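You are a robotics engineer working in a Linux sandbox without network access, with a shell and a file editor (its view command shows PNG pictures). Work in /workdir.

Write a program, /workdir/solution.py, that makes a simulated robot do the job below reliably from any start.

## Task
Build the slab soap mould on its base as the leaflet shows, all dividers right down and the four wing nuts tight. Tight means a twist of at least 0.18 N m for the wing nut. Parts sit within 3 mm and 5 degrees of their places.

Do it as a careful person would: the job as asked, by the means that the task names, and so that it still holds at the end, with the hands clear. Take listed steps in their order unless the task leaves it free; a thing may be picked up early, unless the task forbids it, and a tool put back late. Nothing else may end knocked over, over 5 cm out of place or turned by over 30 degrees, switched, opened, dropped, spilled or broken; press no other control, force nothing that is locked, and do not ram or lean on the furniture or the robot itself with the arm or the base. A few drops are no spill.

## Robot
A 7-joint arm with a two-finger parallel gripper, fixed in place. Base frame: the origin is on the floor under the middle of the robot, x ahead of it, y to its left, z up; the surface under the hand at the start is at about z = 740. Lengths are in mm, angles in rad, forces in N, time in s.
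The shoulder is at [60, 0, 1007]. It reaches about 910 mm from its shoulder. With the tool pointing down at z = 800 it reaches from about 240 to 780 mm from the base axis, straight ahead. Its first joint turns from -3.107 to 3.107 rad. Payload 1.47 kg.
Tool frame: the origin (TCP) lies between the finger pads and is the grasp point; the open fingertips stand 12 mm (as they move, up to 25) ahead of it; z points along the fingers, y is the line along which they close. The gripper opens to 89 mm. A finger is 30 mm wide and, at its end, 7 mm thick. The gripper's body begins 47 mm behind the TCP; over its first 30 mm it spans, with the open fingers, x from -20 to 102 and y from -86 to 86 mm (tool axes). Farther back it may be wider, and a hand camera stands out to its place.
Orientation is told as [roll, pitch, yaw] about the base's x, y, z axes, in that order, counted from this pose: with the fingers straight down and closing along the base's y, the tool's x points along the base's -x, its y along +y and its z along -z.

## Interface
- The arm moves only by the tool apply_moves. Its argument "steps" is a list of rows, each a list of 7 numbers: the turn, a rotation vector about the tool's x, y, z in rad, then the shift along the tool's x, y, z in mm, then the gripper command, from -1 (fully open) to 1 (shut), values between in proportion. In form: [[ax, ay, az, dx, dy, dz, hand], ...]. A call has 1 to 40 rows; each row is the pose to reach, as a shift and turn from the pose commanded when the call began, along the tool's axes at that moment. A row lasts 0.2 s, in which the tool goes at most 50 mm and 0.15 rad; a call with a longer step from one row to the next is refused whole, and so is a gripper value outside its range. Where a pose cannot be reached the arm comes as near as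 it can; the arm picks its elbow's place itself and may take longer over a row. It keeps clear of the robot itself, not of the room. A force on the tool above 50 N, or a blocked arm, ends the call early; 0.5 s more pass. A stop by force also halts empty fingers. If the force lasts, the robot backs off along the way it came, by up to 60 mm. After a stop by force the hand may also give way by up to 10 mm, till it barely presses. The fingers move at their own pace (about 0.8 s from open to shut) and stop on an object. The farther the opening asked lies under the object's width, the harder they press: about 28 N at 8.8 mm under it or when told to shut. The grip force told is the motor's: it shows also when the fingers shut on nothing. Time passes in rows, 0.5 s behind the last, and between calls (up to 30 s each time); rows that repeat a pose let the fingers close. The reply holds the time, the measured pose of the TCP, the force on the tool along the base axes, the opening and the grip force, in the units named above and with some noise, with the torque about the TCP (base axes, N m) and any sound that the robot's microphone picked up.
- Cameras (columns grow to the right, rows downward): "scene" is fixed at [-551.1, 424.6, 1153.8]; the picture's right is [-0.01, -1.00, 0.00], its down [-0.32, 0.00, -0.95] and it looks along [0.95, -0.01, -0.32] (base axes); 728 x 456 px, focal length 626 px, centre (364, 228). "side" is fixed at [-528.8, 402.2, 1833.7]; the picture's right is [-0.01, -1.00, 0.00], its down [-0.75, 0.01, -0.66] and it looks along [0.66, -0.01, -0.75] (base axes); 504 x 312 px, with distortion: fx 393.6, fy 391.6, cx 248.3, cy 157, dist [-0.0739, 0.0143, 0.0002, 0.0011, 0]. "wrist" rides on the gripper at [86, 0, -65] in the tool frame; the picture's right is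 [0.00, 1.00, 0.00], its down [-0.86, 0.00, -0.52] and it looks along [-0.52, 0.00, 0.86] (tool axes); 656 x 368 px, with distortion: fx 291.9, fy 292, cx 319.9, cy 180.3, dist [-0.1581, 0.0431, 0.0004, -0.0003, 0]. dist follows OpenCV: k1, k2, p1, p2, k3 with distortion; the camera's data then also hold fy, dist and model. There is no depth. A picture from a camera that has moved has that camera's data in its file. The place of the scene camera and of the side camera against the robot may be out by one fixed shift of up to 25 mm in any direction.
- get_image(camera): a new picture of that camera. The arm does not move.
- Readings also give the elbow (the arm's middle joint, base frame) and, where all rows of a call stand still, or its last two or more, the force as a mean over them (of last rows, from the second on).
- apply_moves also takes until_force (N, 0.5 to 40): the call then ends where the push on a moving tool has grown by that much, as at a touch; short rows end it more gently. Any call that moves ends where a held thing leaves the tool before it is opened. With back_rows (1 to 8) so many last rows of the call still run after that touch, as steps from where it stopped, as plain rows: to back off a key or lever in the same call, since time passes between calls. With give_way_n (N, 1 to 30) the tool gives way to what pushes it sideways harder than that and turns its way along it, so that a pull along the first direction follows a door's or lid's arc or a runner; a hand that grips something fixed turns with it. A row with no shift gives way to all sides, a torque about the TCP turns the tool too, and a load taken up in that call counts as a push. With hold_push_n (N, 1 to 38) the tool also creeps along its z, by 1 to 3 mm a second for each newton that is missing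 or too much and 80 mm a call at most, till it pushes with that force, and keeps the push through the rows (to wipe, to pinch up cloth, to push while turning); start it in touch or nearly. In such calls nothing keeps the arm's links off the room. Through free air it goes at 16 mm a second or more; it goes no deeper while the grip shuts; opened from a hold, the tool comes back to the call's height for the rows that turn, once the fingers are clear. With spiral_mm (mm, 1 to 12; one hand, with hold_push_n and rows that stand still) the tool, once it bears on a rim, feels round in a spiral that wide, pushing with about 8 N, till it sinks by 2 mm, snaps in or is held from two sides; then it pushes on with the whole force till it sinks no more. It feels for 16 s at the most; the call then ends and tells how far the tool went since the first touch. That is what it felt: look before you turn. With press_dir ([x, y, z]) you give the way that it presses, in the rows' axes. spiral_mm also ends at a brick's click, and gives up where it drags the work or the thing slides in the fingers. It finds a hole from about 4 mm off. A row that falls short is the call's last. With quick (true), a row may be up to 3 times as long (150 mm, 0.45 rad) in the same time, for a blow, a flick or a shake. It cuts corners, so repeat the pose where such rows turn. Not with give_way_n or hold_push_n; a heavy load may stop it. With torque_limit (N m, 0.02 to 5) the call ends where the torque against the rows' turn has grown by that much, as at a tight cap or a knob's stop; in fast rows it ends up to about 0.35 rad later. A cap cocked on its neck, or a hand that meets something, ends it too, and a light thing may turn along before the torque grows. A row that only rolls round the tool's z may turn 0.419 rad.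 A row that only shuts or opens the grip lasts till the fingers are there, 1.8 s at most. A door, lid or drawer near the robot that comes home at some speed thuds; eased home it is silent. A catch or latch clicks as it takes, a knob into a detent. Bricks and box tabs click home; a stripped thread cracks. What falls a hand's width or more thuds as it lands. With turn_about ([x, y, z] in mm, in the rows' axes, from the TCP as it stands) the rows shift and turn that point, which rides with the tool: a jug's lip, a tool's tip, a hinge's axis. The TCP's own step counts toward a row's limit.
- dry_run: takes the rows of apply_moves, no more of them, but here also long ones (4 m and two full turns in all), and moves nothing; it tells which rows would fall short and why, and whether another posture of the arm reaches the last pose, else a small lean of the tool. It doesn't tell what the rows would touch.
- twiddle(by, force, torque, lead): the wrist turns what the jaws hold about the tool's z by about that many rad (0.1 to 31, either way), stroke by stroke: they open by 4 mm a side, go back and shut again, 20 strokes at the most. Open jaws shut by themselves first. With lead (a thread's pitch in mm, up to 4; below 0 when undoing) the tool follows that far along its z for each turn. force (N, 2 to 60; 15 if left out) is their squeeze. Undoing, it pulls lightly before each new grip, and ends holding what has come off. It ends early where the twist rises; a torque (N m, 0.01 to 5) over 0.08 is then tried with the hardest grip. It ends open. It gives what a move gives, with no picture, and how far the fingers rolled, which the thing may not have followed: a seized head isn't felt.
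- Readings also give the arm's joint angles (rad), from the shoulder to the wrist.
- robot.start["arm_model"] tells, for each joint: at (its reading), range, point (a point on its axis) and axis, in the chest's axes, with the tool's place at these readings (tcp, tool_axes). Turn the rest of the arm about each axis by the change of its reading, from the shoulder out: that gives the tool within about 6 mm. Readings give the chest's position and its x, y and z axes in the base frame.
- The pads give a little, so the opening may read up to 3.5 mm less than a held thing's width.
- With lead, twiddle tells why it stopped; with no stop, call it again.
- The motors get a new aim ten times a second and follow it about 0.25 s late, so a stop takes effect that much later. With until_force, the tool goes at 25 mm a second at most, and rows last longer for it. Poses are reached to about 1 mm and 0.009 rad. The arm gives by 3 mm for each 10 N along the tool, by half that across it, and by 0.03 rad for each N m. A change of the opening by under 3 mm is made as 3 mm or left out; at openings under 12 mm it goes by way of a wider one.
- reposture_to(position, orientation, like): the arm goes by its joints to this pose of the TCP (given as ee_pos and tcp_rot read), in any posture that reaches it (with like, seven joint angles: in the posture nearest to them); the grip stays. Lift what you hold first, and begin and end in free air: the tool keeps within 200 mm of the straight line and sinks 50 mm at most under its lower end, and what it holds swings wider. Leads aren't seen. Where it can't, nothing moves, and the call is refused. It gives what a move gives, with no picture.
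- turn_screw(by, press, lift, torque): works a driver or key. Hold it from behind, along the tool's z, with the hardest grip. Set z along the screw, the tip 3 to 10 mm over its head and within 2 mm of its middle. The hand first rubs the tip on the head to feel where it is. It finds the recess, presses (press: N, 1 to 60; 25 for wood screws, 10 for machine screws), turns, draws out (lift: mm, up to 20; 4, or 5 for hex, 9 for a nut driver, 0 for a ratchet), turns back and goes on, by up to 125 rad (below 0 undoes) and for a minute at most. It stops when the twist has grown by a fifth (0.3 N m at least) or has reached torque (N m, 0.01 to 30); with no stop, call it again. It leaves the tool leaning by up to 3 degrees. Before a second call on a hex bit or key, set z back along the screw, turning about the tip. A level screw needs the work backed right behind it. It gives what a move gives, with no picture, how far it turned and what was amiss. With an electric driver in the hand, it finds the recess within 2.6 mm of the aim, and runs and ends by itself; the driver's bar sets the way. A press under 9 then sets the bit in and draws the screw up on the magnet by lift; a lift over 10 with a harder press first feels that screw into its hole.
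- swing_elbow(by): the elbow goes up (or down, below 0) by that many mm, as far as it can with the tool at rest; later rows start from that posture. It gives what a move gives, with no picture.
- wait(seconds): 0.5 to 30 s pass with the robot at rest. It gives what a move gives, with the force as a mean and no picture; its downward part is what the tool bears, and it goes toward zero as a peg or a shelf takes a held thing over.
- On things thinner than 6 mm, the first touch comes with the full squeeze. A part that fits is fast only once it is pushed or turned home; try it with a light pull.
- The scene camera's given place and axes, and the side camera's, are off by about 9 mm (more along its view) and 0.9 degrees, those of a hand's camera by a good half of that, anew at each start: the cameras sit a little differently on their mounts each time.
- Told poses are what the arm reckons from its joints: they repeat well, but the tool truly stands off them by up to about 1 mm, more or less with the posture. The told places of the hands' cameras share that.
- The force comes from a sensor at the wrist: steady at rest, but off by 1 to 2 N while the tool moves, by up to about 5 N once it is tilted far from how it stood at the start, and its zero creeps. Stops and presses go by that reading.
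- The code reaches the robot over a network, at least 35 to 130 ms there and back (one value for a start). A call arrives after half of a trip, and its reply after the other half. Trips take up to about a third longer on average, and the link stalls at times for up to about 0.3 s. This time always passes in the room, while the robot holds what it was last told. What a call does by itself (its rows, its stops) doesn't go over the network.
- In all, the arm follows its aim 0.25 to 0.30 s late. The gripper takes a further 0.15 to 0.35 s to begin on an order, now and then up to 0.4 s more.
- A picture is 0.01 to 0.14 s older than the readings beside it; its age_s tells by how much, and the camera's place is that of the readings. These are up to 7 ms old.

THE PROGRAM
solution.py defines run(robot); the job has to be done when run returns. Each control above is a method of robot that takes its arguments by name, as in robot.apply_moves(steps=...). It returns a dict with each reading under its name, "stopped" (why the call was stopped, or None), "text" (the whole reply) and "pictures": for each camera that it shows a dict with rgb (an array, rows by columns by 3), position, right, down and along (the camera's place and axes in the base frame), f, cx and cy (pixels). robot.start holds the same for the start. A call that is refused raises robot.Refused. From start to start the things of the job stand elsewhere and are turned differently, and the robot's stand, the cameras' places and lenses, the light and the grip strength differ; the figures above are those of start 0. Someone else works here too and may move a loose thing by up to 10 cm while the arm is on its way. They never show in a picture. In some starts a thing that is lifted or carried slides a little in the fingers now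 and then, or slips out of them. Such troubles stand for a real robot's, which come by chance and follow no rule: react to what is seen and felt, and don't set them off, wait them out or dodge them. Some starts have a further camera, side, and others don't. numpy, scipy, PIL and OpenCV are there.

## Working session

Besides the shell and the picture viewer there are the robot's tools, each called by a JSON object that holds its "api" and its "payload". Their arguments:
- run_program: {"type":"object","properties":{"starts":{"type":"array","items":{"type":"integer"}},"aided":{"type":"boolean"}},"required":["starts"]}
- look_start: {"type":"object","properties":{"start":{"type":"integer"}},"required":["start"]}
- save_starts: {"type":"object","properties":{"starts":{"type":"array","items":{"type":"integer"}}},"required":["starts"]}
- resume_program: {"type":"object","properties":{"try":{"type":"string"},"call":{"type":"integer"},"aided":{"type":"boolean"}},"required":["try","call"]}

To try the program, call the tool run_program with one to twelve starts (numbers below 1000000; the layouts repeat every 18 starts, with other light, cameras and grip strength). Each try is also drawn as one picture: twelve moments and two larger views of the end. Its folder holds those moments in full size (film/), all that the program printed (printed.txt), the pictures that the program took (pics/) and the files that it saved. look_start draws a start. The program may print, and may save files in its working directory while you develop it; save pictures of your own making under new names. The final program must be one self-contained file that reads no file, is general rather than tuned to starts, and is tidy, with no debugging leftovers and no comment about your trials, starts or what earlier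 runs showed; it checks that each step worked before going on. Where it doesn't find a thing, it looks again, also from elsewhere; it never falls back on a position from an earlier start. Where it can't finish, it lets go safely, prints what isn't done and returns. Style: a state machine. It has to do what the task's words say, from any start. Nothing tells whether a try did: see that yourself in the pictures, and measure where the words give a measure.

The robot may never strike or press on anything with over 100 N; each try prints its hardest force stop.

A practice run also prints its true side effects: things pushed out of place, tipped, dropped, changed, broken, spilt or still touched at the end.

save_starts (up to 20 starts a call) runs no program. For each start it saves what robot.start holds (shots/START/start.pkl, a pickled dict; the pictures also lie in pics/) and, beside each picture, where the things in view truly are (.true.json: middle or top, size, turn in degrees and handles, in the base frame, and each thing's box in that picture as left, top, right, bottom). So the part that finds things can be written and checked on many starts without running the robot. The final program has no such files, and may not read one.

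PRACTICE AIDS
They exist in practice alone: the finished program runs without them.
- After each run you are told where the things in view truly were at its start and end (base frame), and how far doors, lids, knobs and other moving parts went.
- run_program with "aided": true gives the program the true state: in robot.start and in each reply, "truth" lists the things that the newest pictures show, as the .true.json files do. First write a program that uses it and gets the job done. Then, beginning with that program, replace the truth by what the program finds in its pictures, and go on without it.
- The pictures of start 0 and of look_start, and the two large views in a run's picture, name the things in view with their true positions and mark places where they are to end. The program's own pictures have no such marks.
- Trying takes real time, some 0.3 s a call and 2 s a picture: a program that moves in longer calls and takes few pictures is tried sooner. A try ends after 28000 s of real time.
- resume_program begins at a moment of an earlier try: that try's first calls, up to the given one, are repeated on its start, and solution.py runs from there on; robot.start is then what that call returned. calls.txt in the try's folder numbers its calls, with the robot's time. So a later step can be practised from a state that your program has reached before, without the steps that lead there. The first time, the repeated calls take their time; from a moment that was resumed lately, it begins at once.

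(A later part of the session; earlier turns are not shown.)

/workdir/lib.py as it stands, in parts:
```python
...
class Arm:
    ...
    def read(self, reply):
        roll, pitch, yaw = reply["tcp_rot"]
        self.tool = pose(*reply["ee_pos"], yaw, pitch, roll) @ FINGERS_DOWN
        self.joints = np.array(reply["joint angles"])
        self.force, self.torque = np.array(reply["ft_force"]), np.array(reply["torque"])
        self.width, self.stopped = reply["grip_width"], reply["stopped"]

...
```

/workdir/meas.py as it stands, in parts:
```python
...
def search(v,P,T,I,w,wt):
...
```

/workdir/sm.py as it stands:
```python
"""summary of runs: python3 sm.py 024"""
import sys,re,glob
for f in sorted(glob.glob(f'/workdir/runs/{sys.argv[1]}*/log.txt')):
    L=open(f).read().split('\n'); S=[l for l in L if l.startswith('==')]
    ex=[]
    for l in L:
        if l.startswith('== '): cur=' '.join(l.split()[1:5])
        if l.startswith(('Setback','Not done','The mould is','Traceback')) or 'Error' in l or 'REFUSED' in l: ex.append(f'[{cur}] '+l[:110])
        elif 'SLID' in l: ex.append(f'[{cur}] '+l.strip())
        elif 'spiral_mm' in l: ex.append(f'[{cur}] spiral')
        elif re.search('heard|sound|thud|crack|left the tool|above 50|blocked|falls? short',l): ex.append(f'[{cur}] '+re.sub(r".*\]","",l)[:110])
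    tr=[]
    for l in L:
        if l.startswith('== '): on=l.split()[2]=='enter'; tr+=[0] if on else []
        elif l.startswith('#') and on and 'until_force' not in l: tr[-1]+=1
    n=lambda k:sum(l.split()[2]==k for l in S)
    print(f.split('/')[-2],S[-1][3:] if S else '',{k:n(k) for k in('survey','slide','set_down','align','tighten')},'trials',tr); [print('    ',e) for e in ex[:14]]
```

```bash
cd /workdir; python3 sm.py 033
```

```text
033_start10 919 finish wing nut t=1593 real=1071 {'survey': 1, 'slide': 1, 'set_down': 1, 'align': 18, 'tighten': 4} trials [6, 5, 1, 1, 1, 1, 1, 1, 1, 1, 14, 14, 7, 3]
     [472 choose clamp bar] Setback in choose: no clamp bar is to be seen
     [638 align wing nut] HELD wing nut true-model [-212.   164.6  -37.9] tilt 0 0.3 SLID
     [640 start_thread wing nut] spiral
     [736 start_thread wing nut] spiral
     [845 start_thread wing nut] spiral
     [919 finish wing nut] The mould is built.
033_start3 773 finish wing nut t=1483 real=1060 {'survey': 0, 'slide': 0, 'set_down': 3, 'align': 18, 'tighten': 4} trials [1, 1, 1, 2, 1, 2, 1, 1, 1, 1, 1, 1, 5, 1]
     [128 align end board] HELD end board true-model [-0.8 -0.8 -2.9] tilt 0 0.2 SLID
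     [154 align long divider] HELD long divider true-model [ 2.6 -0.1 -0. ] tilt 0 0.1 SLID
     [254 insert cross divider] spiral
     [254 insert cross divider] spiral
     [260 align cross divider] HELD cross divider true-model [ 0.3 -0.5 -4.9] tilt 0 0.5 SLID
     [266 insert cross divider] spiral
     [266 insert cross divider] spiral
     [272 align cross divider] HELD cross divider true-model [ 1.  -0.1 -4.5] tilt 0 0.6 SLID
     [356 align clamp bar] HELD clamp bar true-model [-0.3  0.3 -4.3] tilt 0 0.2 SLID
     [387 start_thread wing nut] spiral
     [467 start_thread wing nut] spiral
     [594 start_thread wing nut] spiral
     [697 align wing nut] HELD wing nut true-model [  25.9 -178.7  -37.5] tilt 0 0.2 SLID
     [699 start_thread wing nut] spiral
033_start5 373 recover cross divider t=616 real=479 {'survey': 3, 'slide': 0, 'set_down': 1, 'align': 9, 'tighten': 0} trials [1, 1, 1, 1, 1, 3, 1]
     [222 carry cross divider]  stopped: the held thing left the tool; the commanded pose is now the measured one
     [222 carry cross divider] Setback in carry: the arm was stopped on its way (the held thing left the tool; the commanded pose is now the 
     [265 grasp cross divider]  stopped in row 6: the held thing left the tool; the commanded pose is now the measured one
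     [265 grasp cross divider] Setback in grasp: the cross divider has left the fingers
     [317 align cross divider] Setback in align: the cross divider has shifted too far in the fingers
     [317 align cross divider] HELD cross divider true-model [ 0.3  6.4 -0.6] tilt 23 1.9 SLID
     [371 align cross divider] Setback in align: the cross divider has shifted too far in the fingers
     [371 align cross divider] HELD cross divider true-model [ 0.1  5.3 -0.7] tilt 17 1.8 SLID
033_start6 1133 recover wing nut t=2025 real=1369 {'survey': 7, 'slide': 3, 'set_down': 2, 'align': 16, 'tighten': 3} trials [1, 3, 5, 1, 1, 5, 1, 4, 1, 4, 1, 2]
     [90 grasp side board]  stopped in row 5: the held thing left the tool; the commanded pose is now the measured one
     [90 grasp side board] Setback in grasp: the side board has left the fingers
     [169 carry end board]  heard: thud stopped: the held thing left the tool; the commanded pose is now the measured one
     [169 carry end board] Setback in carry: the arm was stopped on its way (the held thing left the tool; the commanded pose is now the 
     [325 align cross divider] HELD cross divider true-model [-0.1  0.6 -5. ] tilt 0 0.1 SLID
     [348 align cross divider] HELD cross divider true-model [-1.4  0.9 -6.6] tilt 0 0.2 SLID
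     [375 grasp cross divider]  stopped in row 6: the held thing left the tool; the commanded pose is now the measured one
     [375 grasp cross divider] Setback in grasp: the cross divider has left the fingers
     [428 align cross divider] HELD cross divider true-model [-2.5  0.7  0.1] tilt 0 0.1 SLID
     [485 align clamp bar] HELD clamp bar true-model [ 0.6  0.1 -4.1] tilt 0 0.1 SLID
     [749 align wing nut] HELD wing nut true-model [   3.5 -179.   -36.4] tilt 0 0.0 SLID
     [751 start_thread wing nut] spiral
     [814 run_down wing nut]  heard: thud
     [854 run_down wing nut] Setback in run_down: the wing nut does not come down
033_start7 1184 finish wing nut t=2197 real=1488 {'survey': 6, 'slide': 1, 'set_down': 8, 'align': 19, 'tighten': 4} trials [7, 1, 1, 1, 1, 4, 1, 1, 1, 1, 1, 1, 1, 2, 5]
     [62 align side board] HELD side board true-model [ 0.7 -0.4 -6.5] tilt 0 0.1 SLID
     [164 approach long divider] Setback in approach: the long divider is not where it was
     [205 approach long divider] Setback in approach: the long divider is not where it was
     [265 grasp long divider]  stopped in row 5: the held thing left the tool; the commanded pose is now the measured one
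     [265 grasp long divider] Setback in grasp: the long divider has left the fingers
     [317 align long divider] HELD long divider true-model [ 0.6 -0.6 -3.5] tilt 0 0.2 SLID
     [334 insert long divider] spiral
     [334 insert long divider] spiral
     [340 align long divider] HELD long divider true-model [ 5.  -0.3  0.8] tilt 14 0.6 SLID
     [346 insert long divider] spiral
     [346 insert long divider] spiral
     [352 align long divider] HELD long divider true-model [5.1 0.1 3.5] tilt 14 0.6 SLID
     [358 insert long divider] spiral
     [358 insert long divider] spiral
033_start8 877 finish wing nut t=1621 real=1111 {'survey': 4, 'slide': 2, 'set_down': 2, 'align': 16, 'tighten': 4} trials [1, 1, 1, 1, 1, 1, 1, 1, 1, 1, 1, 1]
     [238 grasp cross divider]  stopped in row 6: the held thing left the tool; the commanded pose is now the measured one
     [238 grasp cross divider] Setback in grasp: the cross divider has left the fingers
     [312 align cross divider] HELD cross divider true-model [-2.3  0.8 -7.2] tilt 1 0.3 SLID
     [347 choose clamp bar] Setback in choose: no clamp bar is to be seen
     [367 choose clamp bar] Setback in choose: no clamp bar is to be seen
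     [403 choose clamp bar] Setback in choose: no clamp bar is to be seen
     [800 align wing nut] HELD wing nut true-model [-102.1 -147.5  -38.4] tilt 0 0.2 SLID
     [802 start_thread wing nut] spiral
     [877 finish wing nut] The mould is built.
```

```bash
cd /workdir && cat > tr.py <<'E'
"""truth changes at each recover: python3 tr.py RUN_startS"""
import sys,re
for run in sys.argv[1:]:
  L=open(f'/workdir/runs/{run}/log.txt').read().split('\n'); print(run)
  for i,l in enumerate(L):
    if l.startswith('TRUTH'):
        j=max(k for k in range(i) if L[k].startswith('Setback')); kind=next((k for k in('side board','end board','long divider','cross divider','clamp bar','wing nut') if k in L[i-1]),'')
        c=max(k for k in range(j) if L[k].startswith('#'))
        print('  ',L[i-1].split()[1],L[j][11:70],re.search(r'p=\[.*?\]',L[c]).group(0),'|',kind,[(tuple(int(x) for x in t[1]),int(t[2]),t[3]) for t in eval(l[6:]) if t[0]==kind])
E
python3 tr.py 033_start5 033_start6 033_start7 033_start8 033_start10
```

```text
033_start5
   224 carry: the arm was stopped on its way (the held thing left  p=[479.2, 78.9, 898.6] | cross divider [((528, -161, 779), 4, 0), ((485, 55, 848), 7, 33), ((532, -224, 779), 4, 0), ((485, 35, 795), 7, 2)]
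   269 grasp: the cross divider has left the fingers p=[532.0, -224.3, 870.8] | cross divider [((528, -161, 779), 4, 0), ((487, 46, 844), 7, 15), ((532, -222, 779), 4, 4), ((485, 35, 795), 7, 2)]
   319 align: the cross divider has shifted too far in the fingers p=[484.7, 69.2, 905.5] | cross divider [((486, 62, 874), 7, 24), ((484, 53, 845), 7, 24), ((532, -222, 779), 4, 4), ((484, 37, 796), 7, 1)]
   373 align: the cross divider has shifted too far in the fingers p=[483.1, 72.2, 903.8] | cross divider [((484, 66, 872), 6, 17), ((485, 61, 843), 7, 17), ((532, -222, 779), 4, 0), ((482, 48, 796), 6, 1)]
033_start6
   94 grasp: the side board has left the fingers p=[269.2, 603.0, 835.2] | side board [((269, 604, 765), -135, 0), ((379, 409, 787), -41, 0)]
   170 carry: the arm was stopped on its way (the held thing left  p=[176.5, 612.8, 963.2] | end board [((181, 633, 765), -136, 0), ((89, 644, 765), -142, 0)]
   379 grasp: the cross divider has left the fingers p=[643.7, 277.4, 875.4] | cross divider [((489, 434, 795), -132, 0), ((649, 278, 779), 56, 8), ((672, 262, 779), 56, 0), ((456, 463, 795), -131, 0)]
   854 run_down: the wing nut does not come down p=[571.2, 411.9, 856.9] | wing nut [((250, 468, 837), -57, 0), ((624, 63, 750), 35, 0), ((447, 286, 837), -86, 0)]
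   993 choose: no wing nut is to be seen p=[569.3, 418.2, 929.1] | wing nut [((250, 468, 837), -57, 0), ((569, 418, 837), -80, 0), ((447, 286, 837), -86, 0)]
   1043 grasp: the fingers missed the wing nut p=[615.8, 370.1, 775.7] | wing nut [((250, 468, 837), -57, 0), ((569, 418, 837), -80, 0), ((447, 286, 837), -86, 0)]
   1083 grasp: the fingers missed the wing nut p=[615.8, 374.7, 775.3] | wing nut [((250, 468, 837), -57, 0), ((569, 418, 837), -80, 0), ((447, 286, 837), -86, 0)]
   1133 grasp: the fingers missed the wing nut p=[617.0, 377.3, 775.4] | wing nut [((250, 468, 837), -57, 0), ((569, 418, 837), -80, 0), ((447, 286, 837), -86, 0)]
033_start7
   168 approach: the long divider is not where it was p=[647.9, 242.3, 875.7] | long divider [((625, 263, 779), 47, 0), ((648, 241, 779), 47, 0)]
   210 approach: the long divider is not where it was p=[647.5, 240.0, 875.1] | long divider [((625, 263, 779), 47, 0), ((648, 241, 779), 47, 0)]
   269 grasp: the long divider has left the fingers p=[625.7, 263.8, 864.7] | long divider [((625, 264, 779), 47, 0), ((347, 500, 795), 145, 0)]
   364 insert: the long divider does not go down p=[383.6, 545.6, 893.8] | long divider [((385, 544, 868), 145, 14), ((347, 501, 795), 145, 0)]
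   543 choose: no clamp bar is to be seen p=[472.1, 449.8, 900.0] | clamp bar [((187, 436, 747), 37, 0), ((472, 448, 819), 145, 0)]
   635 grasp: the wing nut has left the fingers p=[426.7, 128.1, 828.4] | wing nut [((425, 97, 746), 1, 119), ((471, 69, 748), -38, 90), ((498, 188, 750), 66, 0)]
033_start8
   242 grasp: the cross divider has left the fingers p=[590.8, 320.9, 869.4] | cross divider [((523, 389, 779), 45, 0), ((408, 457, 795), -138, 0), ((378, 489, 795), -138, 0), ((592, 323, 779), 45, 0)]
   347 choose: no clamp bar is to be seen p=[453.4, 406.6, 900.1] | clamp bar [((213, 429, 747), 42, 0), ((453, 407, 819), 132, 0)]
   367 choose: no clamp bar is to be seen p=[380.1, 590.2, 1059.6] | clamp bar [((213, 429, 747), 42, 0), ((453, 407, 819), 132, 0)]
   403 choose: no clamp bar is to be seen p=[22.6, 777.6, 1068.2] | clamp bar [((213, 429, 747), 42, 0), ((453, 407, 819), 132, 0)]
033_start10
   472 choose: no clamp bar is to be seen p=[577.2, 23.8, 903.4] | clamp bar [((376, 206, 747), 11, 0), ((579, 24, 819), 94, 0)]
```

View /workdir/runs/033_start5/film.png

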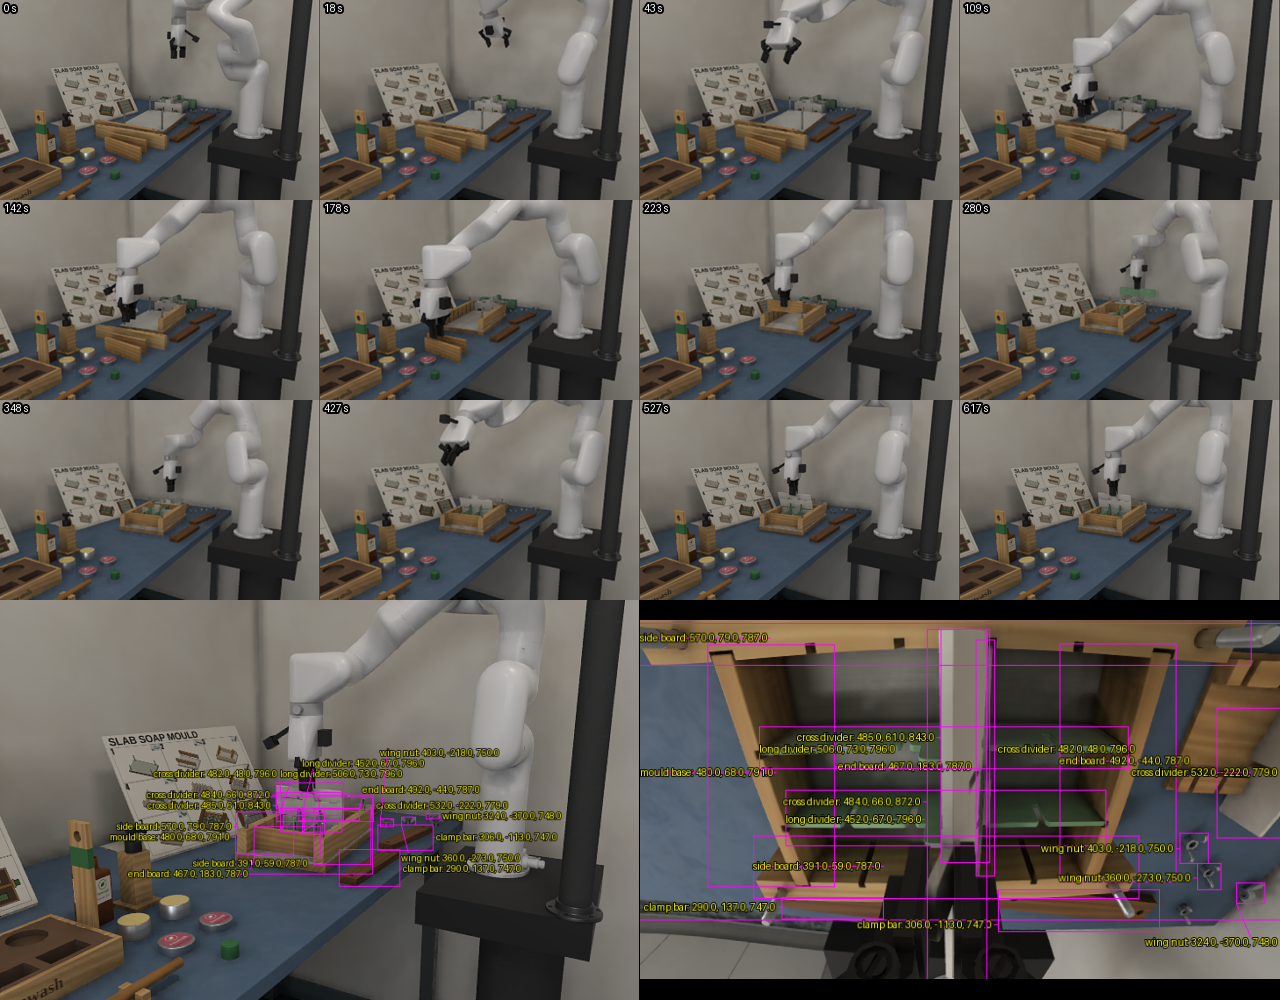

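```bash
cd /workdir; ls; wc -l src/*.py; cat build.py; cat ed.py
```

```text
__pycache__
build.py
dev.py
devtools.py
dv.py
ed.py
fl.sh
lib.py
m1.py
m2.py
m3.py
m4.py
m5.py
m6.py
meas.py
mont.py
ov.py
pics
pl.py
plan.py
q1.py
q10.py
q11.py
q12.py
q13.py
q14.py
q15.py
q16.py
q17.py
q18.py
q19.py
q2.py
q20.py
q21.py
q22.py
q23.py
q3.py
q4.py
q5.py
q6.py
q7.py
q8.py
q9.py
reach.py
resume.txt
runs
sheet.py
shots
showp.py
sm.py
solution.py
src
src_v1
src_v2
src_v3
start0
t1.py
t2.py
t3.py
t4.py
t5.py
t6.py
t7.py
t8.py
t9.py
tr.py
tv.py
v
x1.npy
x_a.py
x_b.py
x_c.py
x_d.py
x_e.py
x_r.py
x_survey.py
   23 src/00_head.py
  118 src/10_geometry.py
  103 src/20_kinematics.py
  122 src/30_parts.py
  222 src/40_camera.py
  235 src/50_finding.py
  104 src/55_nuts.py
  174 src/60_arm.py
  131 src/70_scene.py
  232 src/75_grasps.py
  432 src/80_job.py
 1896 total
import sys,glob
def source(): return ''.join(open(f).read() for f in sorted(glob.glob('/workdir/src/[0-9]*.py'))).rstrip()+'\n'
if __name__=='__main__':
    s=source(); open('/workdir/lib.py','w').write(s)
    if len(sys.argv)>1 and sys.argv[1]!='lib':
        if sys.argv[1]=='final': open('/workdir/solution.py','w').write(s)
        else: open('/workdir/solution.py','w').write(s+'\n\n'+open('/workdir/devtools.py').read()+'\n\n'+open(sys.argv[1]).read())
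def sub(f,a,b):
    import glob
    f=glob.glob(f'/workdir/src/{f}*.py')[0] if f.isdigit() else f
    s=open(f).read(); assert s.count(a)==1,(f,a,s.count(a)); open(f,'w').write(s.replace(a,b))
def cut(f,a,b,new):
    import glob
    f=glob.glob(f'/workdir/src/{f}*.py')[0] if f.isdigit() else f
    s=open(f).read(); assert s.count(a)==1,(f,a,s.count(a)); i=s.index(a); j=s.index(b,i) if b else len(s); open(f,'w').write(s[:i]+new+s[j:])
```

```bash
cd /workdir; cat src/00_head.py src/10_geometry.py src/30_parts.py
```

```text
"""Builds the slab soap mould: boards, dividers, clamp bars and wing nuts.

Lengths are in mm and angles in rad. A pose is a 4 x 4 matrix in the robot's base frame.
A part's own frame has its origin in the middle of its underside, x along its length,
z up and, for the boards, the grooves on +y.
"""
import heapq
import itertools
import math

import cv2
import numpy as np
from scipy import ndimage, optimize
from scipy.spatial.transform import Rotation

TABLE = 740.0
UP = np.array([0.0, 0.0, 1.0])


class Setback(Exception):
    """A step did not work; it may be tried again."""


# ---------------------------------------------------------------- geometry

def spin(vector):
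    """Rotation matrix of a rotation vector."""
    return cv2.Rodrigues(np.asarray(vector, float))[0]


def spin_of(matrix):
    """Rotation vector of a rotation matrix or of a pose."""
    return Rotation.from_matrix(matrix[..., :3, :3]).as_rotvec()


def pose(x=0.0, y=0.0, z=0.0, yaw=0.0, pitch=0.0, roll=0.0):
    out = np.eye(4)
    out[:3, :3] = spin([0, 0, yaw]) @ spin([0, pitch, 0]) @ spin([roll, 0, 0])
    out[:3, 3] = x, y, z
    return out


def nudge(six):
    """Pose of a shift and a rotation vector."""
    out = np.eye(4)
    out[:3, :3] = spin(six[3:])
    out[:3, 3] = six[:3]
    return out


def inverse(frame):
    return np.linalg.inv(frame)


def place(frame, points):
    return np.asarray(points, float) @ frame[:3, :3].T + frame[:3, 3]


def lifted(frame, height):
    return pose(z=height) @ frame


def heading(frame):
    return math.atan2(frame[1, 0], frame[0, 0])


def wrap(angle, period=2 * math.pi):
    return (angle + period / 2) % period - period / 2


def apart(a, b):
    """Level distance between two poses."""
    return float(np.linalg.norm(a[:2, 3] - b[:2, 3]))


def unit(vectors):
    return vectors / np.maximum(np.linalg.norm(vectors, axis=-1, keepdims=True), 1e-9)


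class Boxes:
    """A set of boxes: their poses, half sizes and a skin that is laid round each."""

    def __init__(self, frames, halves, skins=0.0):
        self.frames = np.asarray(frames, float).reshape(-1, 4, 4)
        self.halves = np.asarray(halves, float).reshape(-1, 3)
        self.skins = np.zeros(len(self.halves)) + skins

    @classmethod
    def spanning(cls, *spans):
        """Boxes along the axes, each given as (x0, x1, y0, y1, z0, z1)."""
        spans = np.array(spans, float).reshape(-1, 3, 2)
        return cls([pose(*middle) for middle in spans.mean(2)], abs(np.diff(spans)) / 2)

    @classmethod
    def joined(cls, sets):
        sets = [cls([], []), *sets]
        return cls(*(np.concatenate([getattr(s, name) for s in sets])
                     for name in ("frames", "halves", "skins")))

    def at(self, frames):
        """The set as carried by one pose, or a copy of it for each of several poses."""
        frames = np.reshape(frames, (-1, 1, 4, 4))
        count = len(frames)
        return Boxes(frames @ self.frames, np.tile(self.halves, (count, 1)),
                     np.tile(self.skins, count))

    def grown(self, skin):
        return Boxes(self.frames, self.halves, self.skins + skin)

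    def gaps(self, others, enough=80.0):
        """For each box, a lower bound of its distance from all the others."""
        out = np.full(len(self.halves), enough)
        local = np.einsum("mji,nmj->nmi", others.frames[:, :3, :3],
                          self.frames[:, None, :3, 3] - others.frames[None, :, :3, 3])
        rough = np.linalg.norm(np.maximum(abs(local) - others.halves, 0), axis=2)
        rough -= (np.linalg.norm(self.halves, axis=1) + self.skins)[:, None] + others.skins
        i, j = np.nonzero(rough < enough)
        turn = np.einsum("kji,kjl->kil", self.frames[i, :3, :3], others.frames[j, :3, :3])
        mine = (abs(np.einsum("kil,kl->ki", turn, local[i, j])) - self.halves[i]
                - np.einsum("kil,kl->ki", abs(turn), others.halves[j]))
        theirs = (abs(local[i, j]) - others.halves[j]
                  - np.einsum("kil,ki->kl", abs(turn), self.halves[i]))
        gap = np.maximum(*(np.linalg.norm(np.maximum(g, 0), axis=1) + np.minimum(g.max(1), 0)
                           for g in (mine, theirs)))
        np.minimum.at(out, i, gap - self.skins[i] - others.skins[j])
        return out

    def hide(self, eye, points):
        """Which of the points a box hides from the eye."""
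        turn = self.frames[:, :3, :3]
        start = np.einsum("mji,mj->mi", turn, eye - self.frames[:, :3, 3])
        way = np.einsum("mji,nj->nmi", turn, points - eye)
        way[abs(way) < 1e-9] = 1e-9
        reach = (self.halves + self.skins[:, None]) * np.sign(way)
        enter, leave = ((-reach - start) / way).max(2), ((reach - start) / way).min(2)
        return ((enter < leave) & (enter < 1) & (leave > 0)).any(1)


NOTHING = Boxes([], [])


# ---------------------------------------------------------------- the parts

# Weights of red, green and blue under which a part's top outshines what lies round it.
PALE = (0.34, 0.33, 0.33)
WOOD = (0.7, 0.0, -0.7)
DARK_WOOD = (1.2, -1.4, -0.3)
GREEN = (-1.0, 2.0, -1.0)
STEEL = (1.5, 0.0, -0.5)

PLATE = 21.5
STUD_TOP = 103.0
STUDS = [(x, y) for y in (-90.0, 90.0) for x in (-134.0, 134.0)]
CROSS_GROOVES = (-66.0, -22.0, 22.0, 66.0)
LONG_GROOVES = (-27.0, 27.0)
END_GROOVE = 114.0
RACK_FLOOR = 6.0
# The share of the rack that holds one divider, in that divider's frame.
RACK_SLOT = Boxes.spanning((-62, 62, -15, 15, -RACK_FLOOR, 0),
                           (-57, -38, -15, 15, 0, 14), (38, 57, -15, 15, 0, 14))


class Kind:
    """A kind of part: its solid, and points along the rims of its top faces.

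    A rim is (start, end, drop, sheer): the face lies to its left and the wall under it is drop
    deep. A sheer rim looks the same as its wall.
    """

    def __init__(self, name, size, tint, spans, rims, spacing=4.0):
        self.name, self.size, self.tint = name, np.array(size, float), np.array(tint)
        self.solid = Boxes.spanning(*spans)
        rows = []
        for start, end, drop, sheer in rims:
            way = np.subtract(end, start)
            length = np.linalg.norm(way)
            count = max(round(length / spacing), 2 if length > 3.5 else 1)
            margin = min(1.5, length * 0.4) if count > 1 else length / 2
            rows += [(start + way * along / length, np.cross(UP, way) / length, drop, sheer)
                     for along in np.linspace(margin, length - margin, count)]
        self.points, self.inward, self.drops, self.sheer = map(np.array, zip(*rows))


def rims_round(outline, height, drop):
    corners = np.c_[np.array(outline, float), np.full(len(outline), height)]
    return [(start, end, drop, False) for start, end in zip(corners, np.roll(corners, -1, 0))]


def oblong(x0, x1, width):
    return [(x0, -width / 2), (x1, -width / 2), (x1, width / 2), (x0, width / 2)]


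def hole(x, diameter):
    angles = -np.arange(12) * math.pi / 6
    return np.c_[np.cos(angles), np.sin(angles)] * diameter / 2 / math.cos(math.pi / 12) + (x, 0)


def board_kind(name, length, thick, grooves, depth, holes):
    outline = oblong(-length / 2, length / 2, thick)
    for x, width in sorted(grooves, reverse=True):
        outline[-1:-1] = [(x + width / 2, thick / 2), (x + width / 2, thick / 2 - depth),
                          (x - width / 2, thick / 2 - depth), (x - width / 2, thick / 2)]
    rims = [rim for line in [outline] + [hole(x, 9) for x in holes]
            for rim in rims_round(line, 50, 50)]
    solid = [(-length / 2, length / 2, -thick / 2, thick / 2, 0, 50)]
    return Kind(name, (length, thick, 50), WOOD, solid, rims)


def divider_kind(name, length, tab, slots, tint):
    cuts = sorted([-length / 2, length / 2, -tab / 2, tab / 2]
                  + [x + side for x in slots for side in (-3.5, 3.5)])
    tops = [(a, b, 46) for a, b in zip(cuts[::2], cuts[1::2])] + [(3 - tab / 2, tab / 2 - 3, 66)]
    rims = [rim for a, b, z in tops for rim in rims_round(oblong(a, b, 4), z, z)[::2]]
    for side in (-1, 1):
        ends = [(side * length / 2, 46, 46)] + [(x - side * 2.5, 45, 22) for x in slots]
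        rims += [((x, -2 * side, z), (x, 2 * side, z), drop, True) for x, z, drop in ends]
    solid = [(-length / 2, length / 2, -2, 2, 0, 44.5), (-tab / 2, tab / 2, -2, 2, 44.5, 66)]
    return Kind(name, (length, 4, 66), tint, solid, rims, spacing=3.0)


BASE = Kind("base", (314, 210, PLATE), PALE,
            [(-158, 158, -106, 106, 0, PLATE)]
            + [(x - 4, x + 4, y - 4, y + 4, PLATE, STUD_TOP) for x, y in STUDS],
            rims_round(oblong(-157, 157, 210), PLATE, PLATE), spacing=6.0)
SIDE = board_kind("side board", 308, 22,
                  [(x, 5) for x in CROSS_GROOVES] + [(-END_GROOVE, 13), (END_GROOVE, 13)],
                  5, (-134, 134))
END = board_kind("end board", 166, 12, [(x, 5) for x in LONG_GROOVES], 4, ())
LONG = divider_kind("long divider", 222, 26, CROSS_GROOVES, GREEN)
CROSS = divider_kind("cross divider", 166, 30, (), PALE)
BAR = Kind("clamp bar", (210, 40, 15), DARK_WOOD, [(-105, 105, -20, 20, 0, 15)],
           [rim for line in (oblong(-105, 105, 40), hole(-90, 10), hole(90, 10))
            for rim in rims_round(line, 15, 15)])
NUT = Kind("wing nut", (39, 4, 20), STEEL,
           [(-8, 8, -8, 8, 0, 10), (-19.5, -7.5, -2, 2, 2, 20), (7.5, 19.5, -2, 2, 2, 20)],
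           rims_round(hole(0, 15.6)[::-1], 10, 0) + rims_round(hole(0, 8.2), 10, 0))


class Part:
    """One part: where it is, the grips that failed on it, and its seat once it is built in."""

    is_held = False

    def __init__(self, kind, frame):
        self.kind, self.frame, self.seat = kind, frame, None
        self.spurned, self.sighted = [], False

    @property
    def solid(self):
        return self.kind.solid.at(self.frame)


def solids(parts, but=None):
    return Boxes.joined(part.solid for part in parts if part is not but)


def carry_along(parts, frame):
    """Moves the first part to the pose, and the others with it."""
    move = frame @ inverse(parts[0].frame)
    for part in parts:
        part.frame = move @ part.frame
```

```bash
cd /workdir; cat src/80_job.py
```

```text
# ---------------------------------------------------------------- the job

# Views of the bench: the point looked at, and the camera's distance, bearing and pitch.
SURVEY = [(-300, 230, 440, 90, 0.54), (-130, 200, 420, 0, 0.54), (-260, 260, 420, 0, 0.54),
          (-420, 240, 420, 0, 0.45), (-480, 300, 440, 90, 0.6), (-660, 220, 440, 90, 0.54),
          (-480, 240, 420, 180, 0.54), (-620, 240, 420, 180, 0.54), (-760, 220, 420, 180, 0.54),
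          (-900, 220, 440, 180, 0.7)]
# Each further survey looks from other places.
SURVEY_SHIFTS = [(0, 0), (30, -70), (-40, 60), (-60, -40)]
# How much nearer the wall may be than the fixed camera shows it.
WALL_DOUBT = 140.0
# How a part may sit in the fingers: as it was taken, and after it has slid in them.
AS_TAKEN = np.array([1.5, 0.3, 0.3, 0.003, 0.002, 0.003])
AS_SLID = np.array([5.0, 0.3, 5.0, 0.003, 0.08, 0.003])
# Shifts along and across a part by which it is tried in the mouth of its seat.
TRIALS = [(0, 0), (0, 0.9), (0, -0.9), (1.3, 0), (-1.3, 0), (1.3, 0.9), (-1.3, -0.9), (1.3, -0.9),
          (-1.3, 0.9), (2.6, 0), (-2.6, 0), (0, 1.8), (0, -1.8)]
# The fingers turn a nut as a loose fork, which lets the wings lag by a fixed angle.
FORK = 13.0
FORK_LAG = 0.29
THREAD_PITCH = 1.25
THREAD_LENGTH = 8.3
HALF_TURN = math.pi - 1e-3
RUNNING_TORQUE = 0.12
# Of this, up to 0.25 N m is the pads' friction on the stud.
FINAL_TORQUE = 0.52
MOST_SETBACKS = 7


class Job:
    """The state machine. Each state does one step and returns the state that follows."""

    def __init__(self, robot):
        self.robot, self.arm = robot, Arm(robot)
        self.scene = self.transfer = self.held = self.views = None
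        self.surveys = self.setbacks = self.attempts = 0

    def run(self):
        state = self.orient
        while state:
            state = self.step(state)

    def step(self, state):
        try:
            return state()
        except (Setback, self.robot.Refused) as trouble:
            print(f"Setback in {state.__name__}: {trouble}")
            self.setbacks += 1
            return self.recover if self.setbacks <= MOST_SETBACKS else self.give_up

    # ---- means that the states share

    def go_to(self, joints):
        """Travels to the posture, with the part that is in the hand."""
        hand = hand_boxes(max(self.arm.width, 0))
        if self.held:
            hand = Boxes.joined([hand, self.held.kind.solid.at(inverse(self.transfer.hold))])
        self.arm.travel(joints, hand, self.scene.obstacles(self.held))

    def view_of(self, point, distance, bearing, pitch):
        """A picture of the point, or None if the arm can't get there."""
        tool = aimed_at(point, distance, bearing, pitch)
        joints = best_posture(tool, hand_boxes(self.arm.width), self.scene.obstacles(), 12)
        if joints is None:
            return None
        self.go_to(joints[0])
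        return self.arm.picture()

    def tour(self, stations):
        bench = self.scene.bench @ pose(*SURVEY_SHIFTS[self.surveys % len(SURVEY_SHIFTS)])
        views = [self.view_of(place(bench, [x, y, 0]), distance,
                              heading(bench) + math.radians(bearing), pitch)
                 for x, y, distance, bearing, pitch in stations]
        return [view for view in views if view]

    def is_holding(self):
        return self.arm.width > max(self.transfer.grip.width - 5, 1.5)

    def check_held(self):
        if not self.is_holding():
            raise Setback(f"the {self.held.kind.name} has left the fingers")

    def let_go(self):
        self.held = None
        self.arm.set_opening(self.transfer.grip.width + PLAY)
        self.arm.rise(LIFT, step=15)

    def note_built(self):
        scene, transfer, part = self.scene, self.transfer, self.transfer.part
        part.frame = scene.target(part.kind, transfer.seat) @ transfer.flip
        part.seat = transfer.seat @ transfer.flip
        scene.loose.remove(part)
        scene.built.append(part)
        self.setbacks = 0

    # ---- finding things

    def orient(self):
        """Finds the bench: roughly from afar, then the wall by it from well to its left."""
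        arm = self.arm
        fixed = [View(self.robot.get_image(camera="scene")["pictures"]["scene"], Lens())]
        balance_on_brightest(fixed)
        bench = find_bench(fixed) @ pose(-WALL_DOUBT)
        shoulder, hand = place(inverse(bench), [SHOULDER, arm.tool[:3, 3]])[:, 0]
        bench = bench @ pose(max(0, shoulder + 250, hand + 50))
        self.scene = Scene(bench)
        views = []
        for station in SURVEY:
            views += self.tour([station])
            if 0 < len(views) < 3:
                balance_on_brightest(views)
                wall = place(inverse(bench), find_bench(views)[:3, 3])[0]
                self.scene = Scene(bench @ pose(wall))
        balance_on_brightest(views)
        self.scene.bench = find_bench(views)
        self.surveys += 1
        self.scene.update(views)
        self.views = views
        return self.calibrate

    def calibrate(self):
        """Learns closely how the camera sits, from near views with the hand turned all round."""
        scene = self.scene
        middle = place(scene.base.frame, [0, 0, PLATE + 15])
        near = [self.view_of(middle, 167, bearing_of(middle) + turn, 0.0)
                for turn in (-2.3, -0.8, 0.8, 2.3)]
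        parts = [part for part in scene.parts if part.kind is not NUT]
        calibrate(parts, self.views + [view for view in near if view], (4, 2, 1.2, 1.2))
        return self.choose

    def survey(self):
        """Looks the whole bench over again."""
        self.arm.set_opening(WIDEST)
        views = self.tour(SURVEY)
        self.surveys += 1
        self.scene.update(views)
        return self.choose

    def choose(self):
        scene = self.scene
        kind = scene.due()
        if kind is None:
            return self.press_dividers
        parts = [part for part in scene.loose if part.kind is kind]
        if not parts:
            raise Setback(f"no {kind.name} is to be seen")
        self.transfer = plan_transfer(scene, parts) or plan_slide(scene, parts)
        if self.transfer is None:
            raise Setback(f"there is no way to bring a {kind.name} to its place")
        part = self.transfer.part
        return self.sight if part.kind is NUT and not part.sighted else self.approach

    def sight(self):
        """Looks at a nut from close above, which tells how it lies."""
        nut = self.transfer.part
        middle = place(nut.frame, [0, 0, 10])
        self.arm.set_opening(NUT_SPAN + PLAY)
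        for distance, pitch, turn in itertools.product((165, 240), (0.54, 0.8),
                                                       (0, -0.8, 0.8, -1.6, 1.6, -2.4, 2.4)):
            view = self.view_of(middle, distance, bearing_of(middle) + turn, pitch)
            if view:
                seen, overlap = fit_nut(view, middle, self.scene.bench)
                if overlap < 0.6:
                    break
                nut.frame, nut.sighted = seen.frame, True
                return self.choose
        raise Setback("the wing nut is not where it was")

    # ---- fetching a part

    def approach(self):
        arm, scene, transfer, part = self.arm, self.scene, self.transfer, self.transfer.part
        arm.set_opening(transfer.grip.width + PLAY)
        self.go_to(transfer.over_part)
        view, before = arm.picture(), part.frame
        if part.kind is NUT:
            is_there = Patch(view, part.frame[:3, 3], scene.bench).overlap(part) > 0.4
        elif part.seat is None:
            is_there = fit([part], [view], solids(scene.parts, part), on_table(2, 0.015)) > 0.6
        else:
            is_there = scene.refit_mould([view], NOTHING, on_table(1.5, 0.008))
            transfer.goal = transfer.goal @ inverse(before) @ part.frame
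        if not is_there:
            raise Setback(f"the {part.kind.name} is not where it was")
        return self.grasp

    def grasp(self):
        arm, transfer, part, grip = self.arm, self.transfer, self.transfer.part, self.transfer.grip
        tool = part.frame @ grip.tool
        arm.glide(lifted(tool, 38))
        is_fallen = part.kind is NUT and rest_of(part) is not UPRIGHT
        arm.glide(tool, step=5, until_force=5)
        if arm.tool[2, 3] > tool[2, 3] + 3:
            part.spurned.append(grip)
            raise Setback(f"the fingers met something by the {part.kind.name}")
        if is_fallen and not arm.stopped:
            arm.rise(-7, step=1, until_force=2)
        arm.set_opening(0)
        if not self.is_holding() or arm.width > grip.width + 7:
            raise Setback(f"the fingers missed the {part.kind.name}")
        if part.seat is not None:
            return self.slide
        self.held, self.attempts = part, 0
        transfer.hold = grip.pinched(inverse(part.frame) @ arm.tool)
        arm.rise(LIFT, step=12)
        self.check_held()
        return self.carry

    def slide(self):
        """Slides the mould along the bench by its near side board."""
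        arm, scene, transfer = self.arm, self.scene, self.transfer
        start = arm.tool
        shift = pose(*(transfer.goal - transfer.part.frame)[:3, 3])
        arm.glide(shift @ arm.aim, step=5, until_force=30)
        carry_along(scene.mould, pose(*(arm.tool - start)[:2, 3]) @ scene.base.frame)
        self.let_go()
        if not scene.refit_mould([arm.picture()], NOTHING, on_table(3, 0.03)):
            raise Setback("the mould did not slide as meant")
        return self.choose

    def carry(self):
        self.go_to(self.transfer.over_goal)
        self.check_held()
        return self.set_down if self.transfer.seat is None else self.align

    def set_down(self):
        """Sets the part down on the bench, or back where it came from."""
        arm, transfer, part = self.arm, self.transfer, self.held
        tool = transfer.goal @ transfer.hold
        if arm.glide(lifted(tool, 8), step=5, until_force=4):
            arm.glide(lifted(tool, -7), step=1.5, until_force=3)
        self.check_held()
        part.frame = transfer.goal
        self.let_go()
        if transfer.goal is transfer.origin:
            return self.survey
        return self.sight if part.kind is NUT else self.choose

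    # ---- building a part in

    def align(self):
        """Measures, in one picture, the part in the hand and the place that it goes to."""
        arm, scene, transfer, part = self.arm, self.scene, self.transfer, self.held
        view = arm.picture()
        part.frame = arm.tool @ inverse(transfer.hold)
        if part.kind is not NUT:
            self.refit_held(view)
        if not scene.refit_mould([view], part.solid, on_table(1.5, 0.008)):
            raise Setback("the mould is not where it was")
        self.attempts += 1
        return self.start_thread if part.kind is NUT else self.enter

    def refit_held(self, view):
        """Learns how the part sits in the fingers, in which it may have slid."""
        part = self.held
        slid = Part(part.kind, part.frame)
        part.is_held = slid.is_held = True
        share = fit([part], [view], NOTHING, AS_TAKEN)
        fit([slid], [view], NOTHING, AS_SLID)
        slid_share = fit([slid], [view], NOTHING, AS_SLID / [3, 1, 3, 1, 3, 1])
        if slid_share > share + 0.2:
            part.frame, share = slid.frame, slid_share
        if share < 0.4:
            raise Setback(f"the {part.kind.name} has shifted too far in the fingers")
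        part.is_held = False
        self.transfer.hold = inverse(part.frame) @ self.arm.tool

    def seated_tool(self, along=0.0, across=0.0):
        transfer = self.transfer
        target = self.scene.target(transfer.part.kind, transfer.seat)
        return target @ pose(along, across) @ transfer.flip @ transfer.hold

    def try_again(self, seated, trouble):
        """Draws the part out of the mould for a new attempt."""
        height = seated[2, 3] + self.scene.entry(self.held.kind) + HOVER
        self.arm.rise(height - self.arm.aim[2, 3], step=6)
        self.check_held()
        if self.attempts >= 3:
            raise Setback(trouble)
        return self.align

    def feel_for_opening(self, width, push):
        """Searches in a spiral, bearing down, for the place where the part sinks."""
        down = self.arm.aim[:3, :3].T @ -UP
        self.arm.follow([self.arm.aim] * 2, hold_push_n=push, spiral_mm=width,
                        press_dir=down.tolist())

    def enter(self):
        """Tries the part lightly in the mouth of its seat, here and there, until it goes in."""
        arm, entry = self.arm, self.scene.entry(self.held.kind)
        for trial in TRIALS:
            seated = self.seated_tool(*trial)
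            arm.glide(lifted(seated, entry + 12), step=5)
            if (arm.glide(lifted(seated, entry + 5), step=3, until_force=3)
                    and arm.creep(lifted(seated, entry + 2), step=3, until_force=3)
                    and arm.rise(-10, step=1.5, until_force=2.5)):
                return self.insert
            self.check_held()
        return self.try_again(seated, f"the {self.held.kind.name} does not enter its seat")

    def insert(self):
        arm, seated = self.arm, self.seated_tool()
        for force in (8, 14, 14):
            arm.rise(seated[2, 3] - force / 2 - arm.aim[2, 3], step=3, until_force=force)
            self.check_held()
            if arm.tool[2, 3] < seated[2, 3] + 2.5:
                return self.release
            if force > 8:
                self.feel_for_opening(2, 12)
        return self.try_again(seated, f"the {self.held.kind.name} does not go down")

    def release(self):
        self.let_go()
        self.note_built()
        self.scene.refit_mould([self.arm.picture()], NOTHING, on_table(1.5, 0.008))
        return self.choose

    # ---- screwing a nut on

    def start_thread(self):
        """Lets the nut slide onto its stud, turns it into the thread and tries it with a pull."""
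        arm = self.arm
        seated, entry = self.seated_tool(), self.scene.entry(NUT)
        on_stud = seated[2, 3] + entry - 4
        arm.glide(lifted(seated, entry + 4), step=5, until_force=4)
        arm.rise(-17, step=1.5, until_force=3)
        if arm.tool[2, 3] > on_stud:
            self.feel_for_opening(4, 5)
        self.check_held()
        if arm.tool[2, 3] < on_stud:
            arm.roll(HALF_TURN, 0.2, hold_push_n=4)
            if not arm.rise(7, step=1.0, until_force=4):
                self.held, self.attempts = None, 0
                arm.set_opening(NUT_SPAN + PLAY)
                arm.rise(seated[2, 3] + THREAD_LENGTH - arm.aim[2, 3])
                return self.run_down
        return self.try_again(seated, "the wing nut does not go on its stud")

    def rolled(self):
        """How far the hand has turned from where it began on this nut."""
        return wrap(heading(self.seated_tool()) - heading(self.arm.tool) - 1.8) + 1.8

    def regrip(self, roll, opening):
        """Opens the fingers, turns them by the angle and closes them round the wings again."""
        arm = self.arm
        arm.set_opening(NUT_SPAN + PLAY)
        arm.roll(roll, 0.4)
        arm.set_opening(opening)

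    def run_down(self):
        """Turns the nut on by half a turn, unless it comes to bear."""
        self.attempts += 1
        if self.attempts > 24:
            raise Setback("the wing nut does not come down")
        self.regrip(-HALF_TURN if self.rolled() > 2.6 else 0.0, FORK)
        is_free = self.arm.roll(min(math.pi - self.rolled(), HALF_TURN), 0.3, THREAD_PITCH,
                                torque_limit=RUNNING_TORQUE)
        return self.run_down if is_free else self.tighten

    def tighten(self):
        arm = self.arm
        self.regrip(-FORK_LAG, 0)
        if arm.roll(1.1, 0.05, THREAD_PITCH, torque_limit=FINAL_TORQUE):
            return self.run_down
        if arm.tool[2, 3] > self.seated_tool()[2, 3] + 5:
            raise Setback("the wing nut jams before it is down")
        arm.set_opening(NUT_SPAN + PLAY)
        arm.rise(LIFT, step=15)
        self.note_built()
        return self.choose

    # ---- the end, and getting out of trouble

    def press_dividers(self):
        """Presses on each cross divider, which shows that it and the long ones are right down."""
        arm, scene = self.arm, self.scene
        arm.set_opening(0)
        for divider in (part for part in scene.built if part.kind is CROSS):
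            for grip, over_part in Planner(scene, divider, 0).takings(TAB_PRESSES):
                self.go_to(over_part)
                tool = divider.frame @ grip.tool
                for force in (6, 20):
                    if force == 6 or arm.tool[2, 3] > tool[2, 3] + 2:
                        arm.glide(lifted(tool, -force / 2), step=3, until_force=force)
                height = arm.tool[2, 3] - tool[2, 3]
                arm.rise(LIFT, step=15)
                if height > 2.5:
                    raise Setback("a cross divider is not right down")
                break
        return self.finish

    def finish(self):
        self.withdraw()
        print("The mould is built.")
        return None

    def withdraw(self):
        """Opens the fingers a little and lifts them clear of the bench."""
        arm = self.arm
        self.held = None
        arm.set_opening(min(arm.width + PLAY, WIDEST))
        if arm.tool[2, 3] < TABLE + 200:
            arm.rise(TABLE + 200 - arm.tool[2, 3], step=10, until_force=15)

    def recover(self):
        """Puts back what is still in the hand, and looks again."""
        transfer = self.transfer
        if self.held and self.is_holding():
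            transfer.goal, transfer.over_goal = transfer.origin, transfer.over_part
            transfer.seat = None
            return self.carry
        self.withdraw()
        return self.survey if self.scene and self.scene.base else self.orient

    def give_up(self):
        """Lowers what is in the hand until it rests, lets go and tells what is left undone."""
        arm = self.arm
        try:
            if self.held and self.is_holding():
                arm.rise(TABLE - arm.tool[2, 3], step=5, until_force=4)
            self.withdraw()
        except self.robot.Refused as trouble:
            print(f"The hand could not be withdrawn: {trouble}")
        built = [part.kind for part in self.scene.built] if self.scene else []
        undone = [f"{len(seats) - built.count(kind)} x {kind.name}"
                  for kind, seats in SEATS.items() if built.count(kind) < len(seats)]
        print("Not done:", ", ".join(undone) or "the dividers are not all right down")
        return None


def run(robot):
    Job(robot).run()
```

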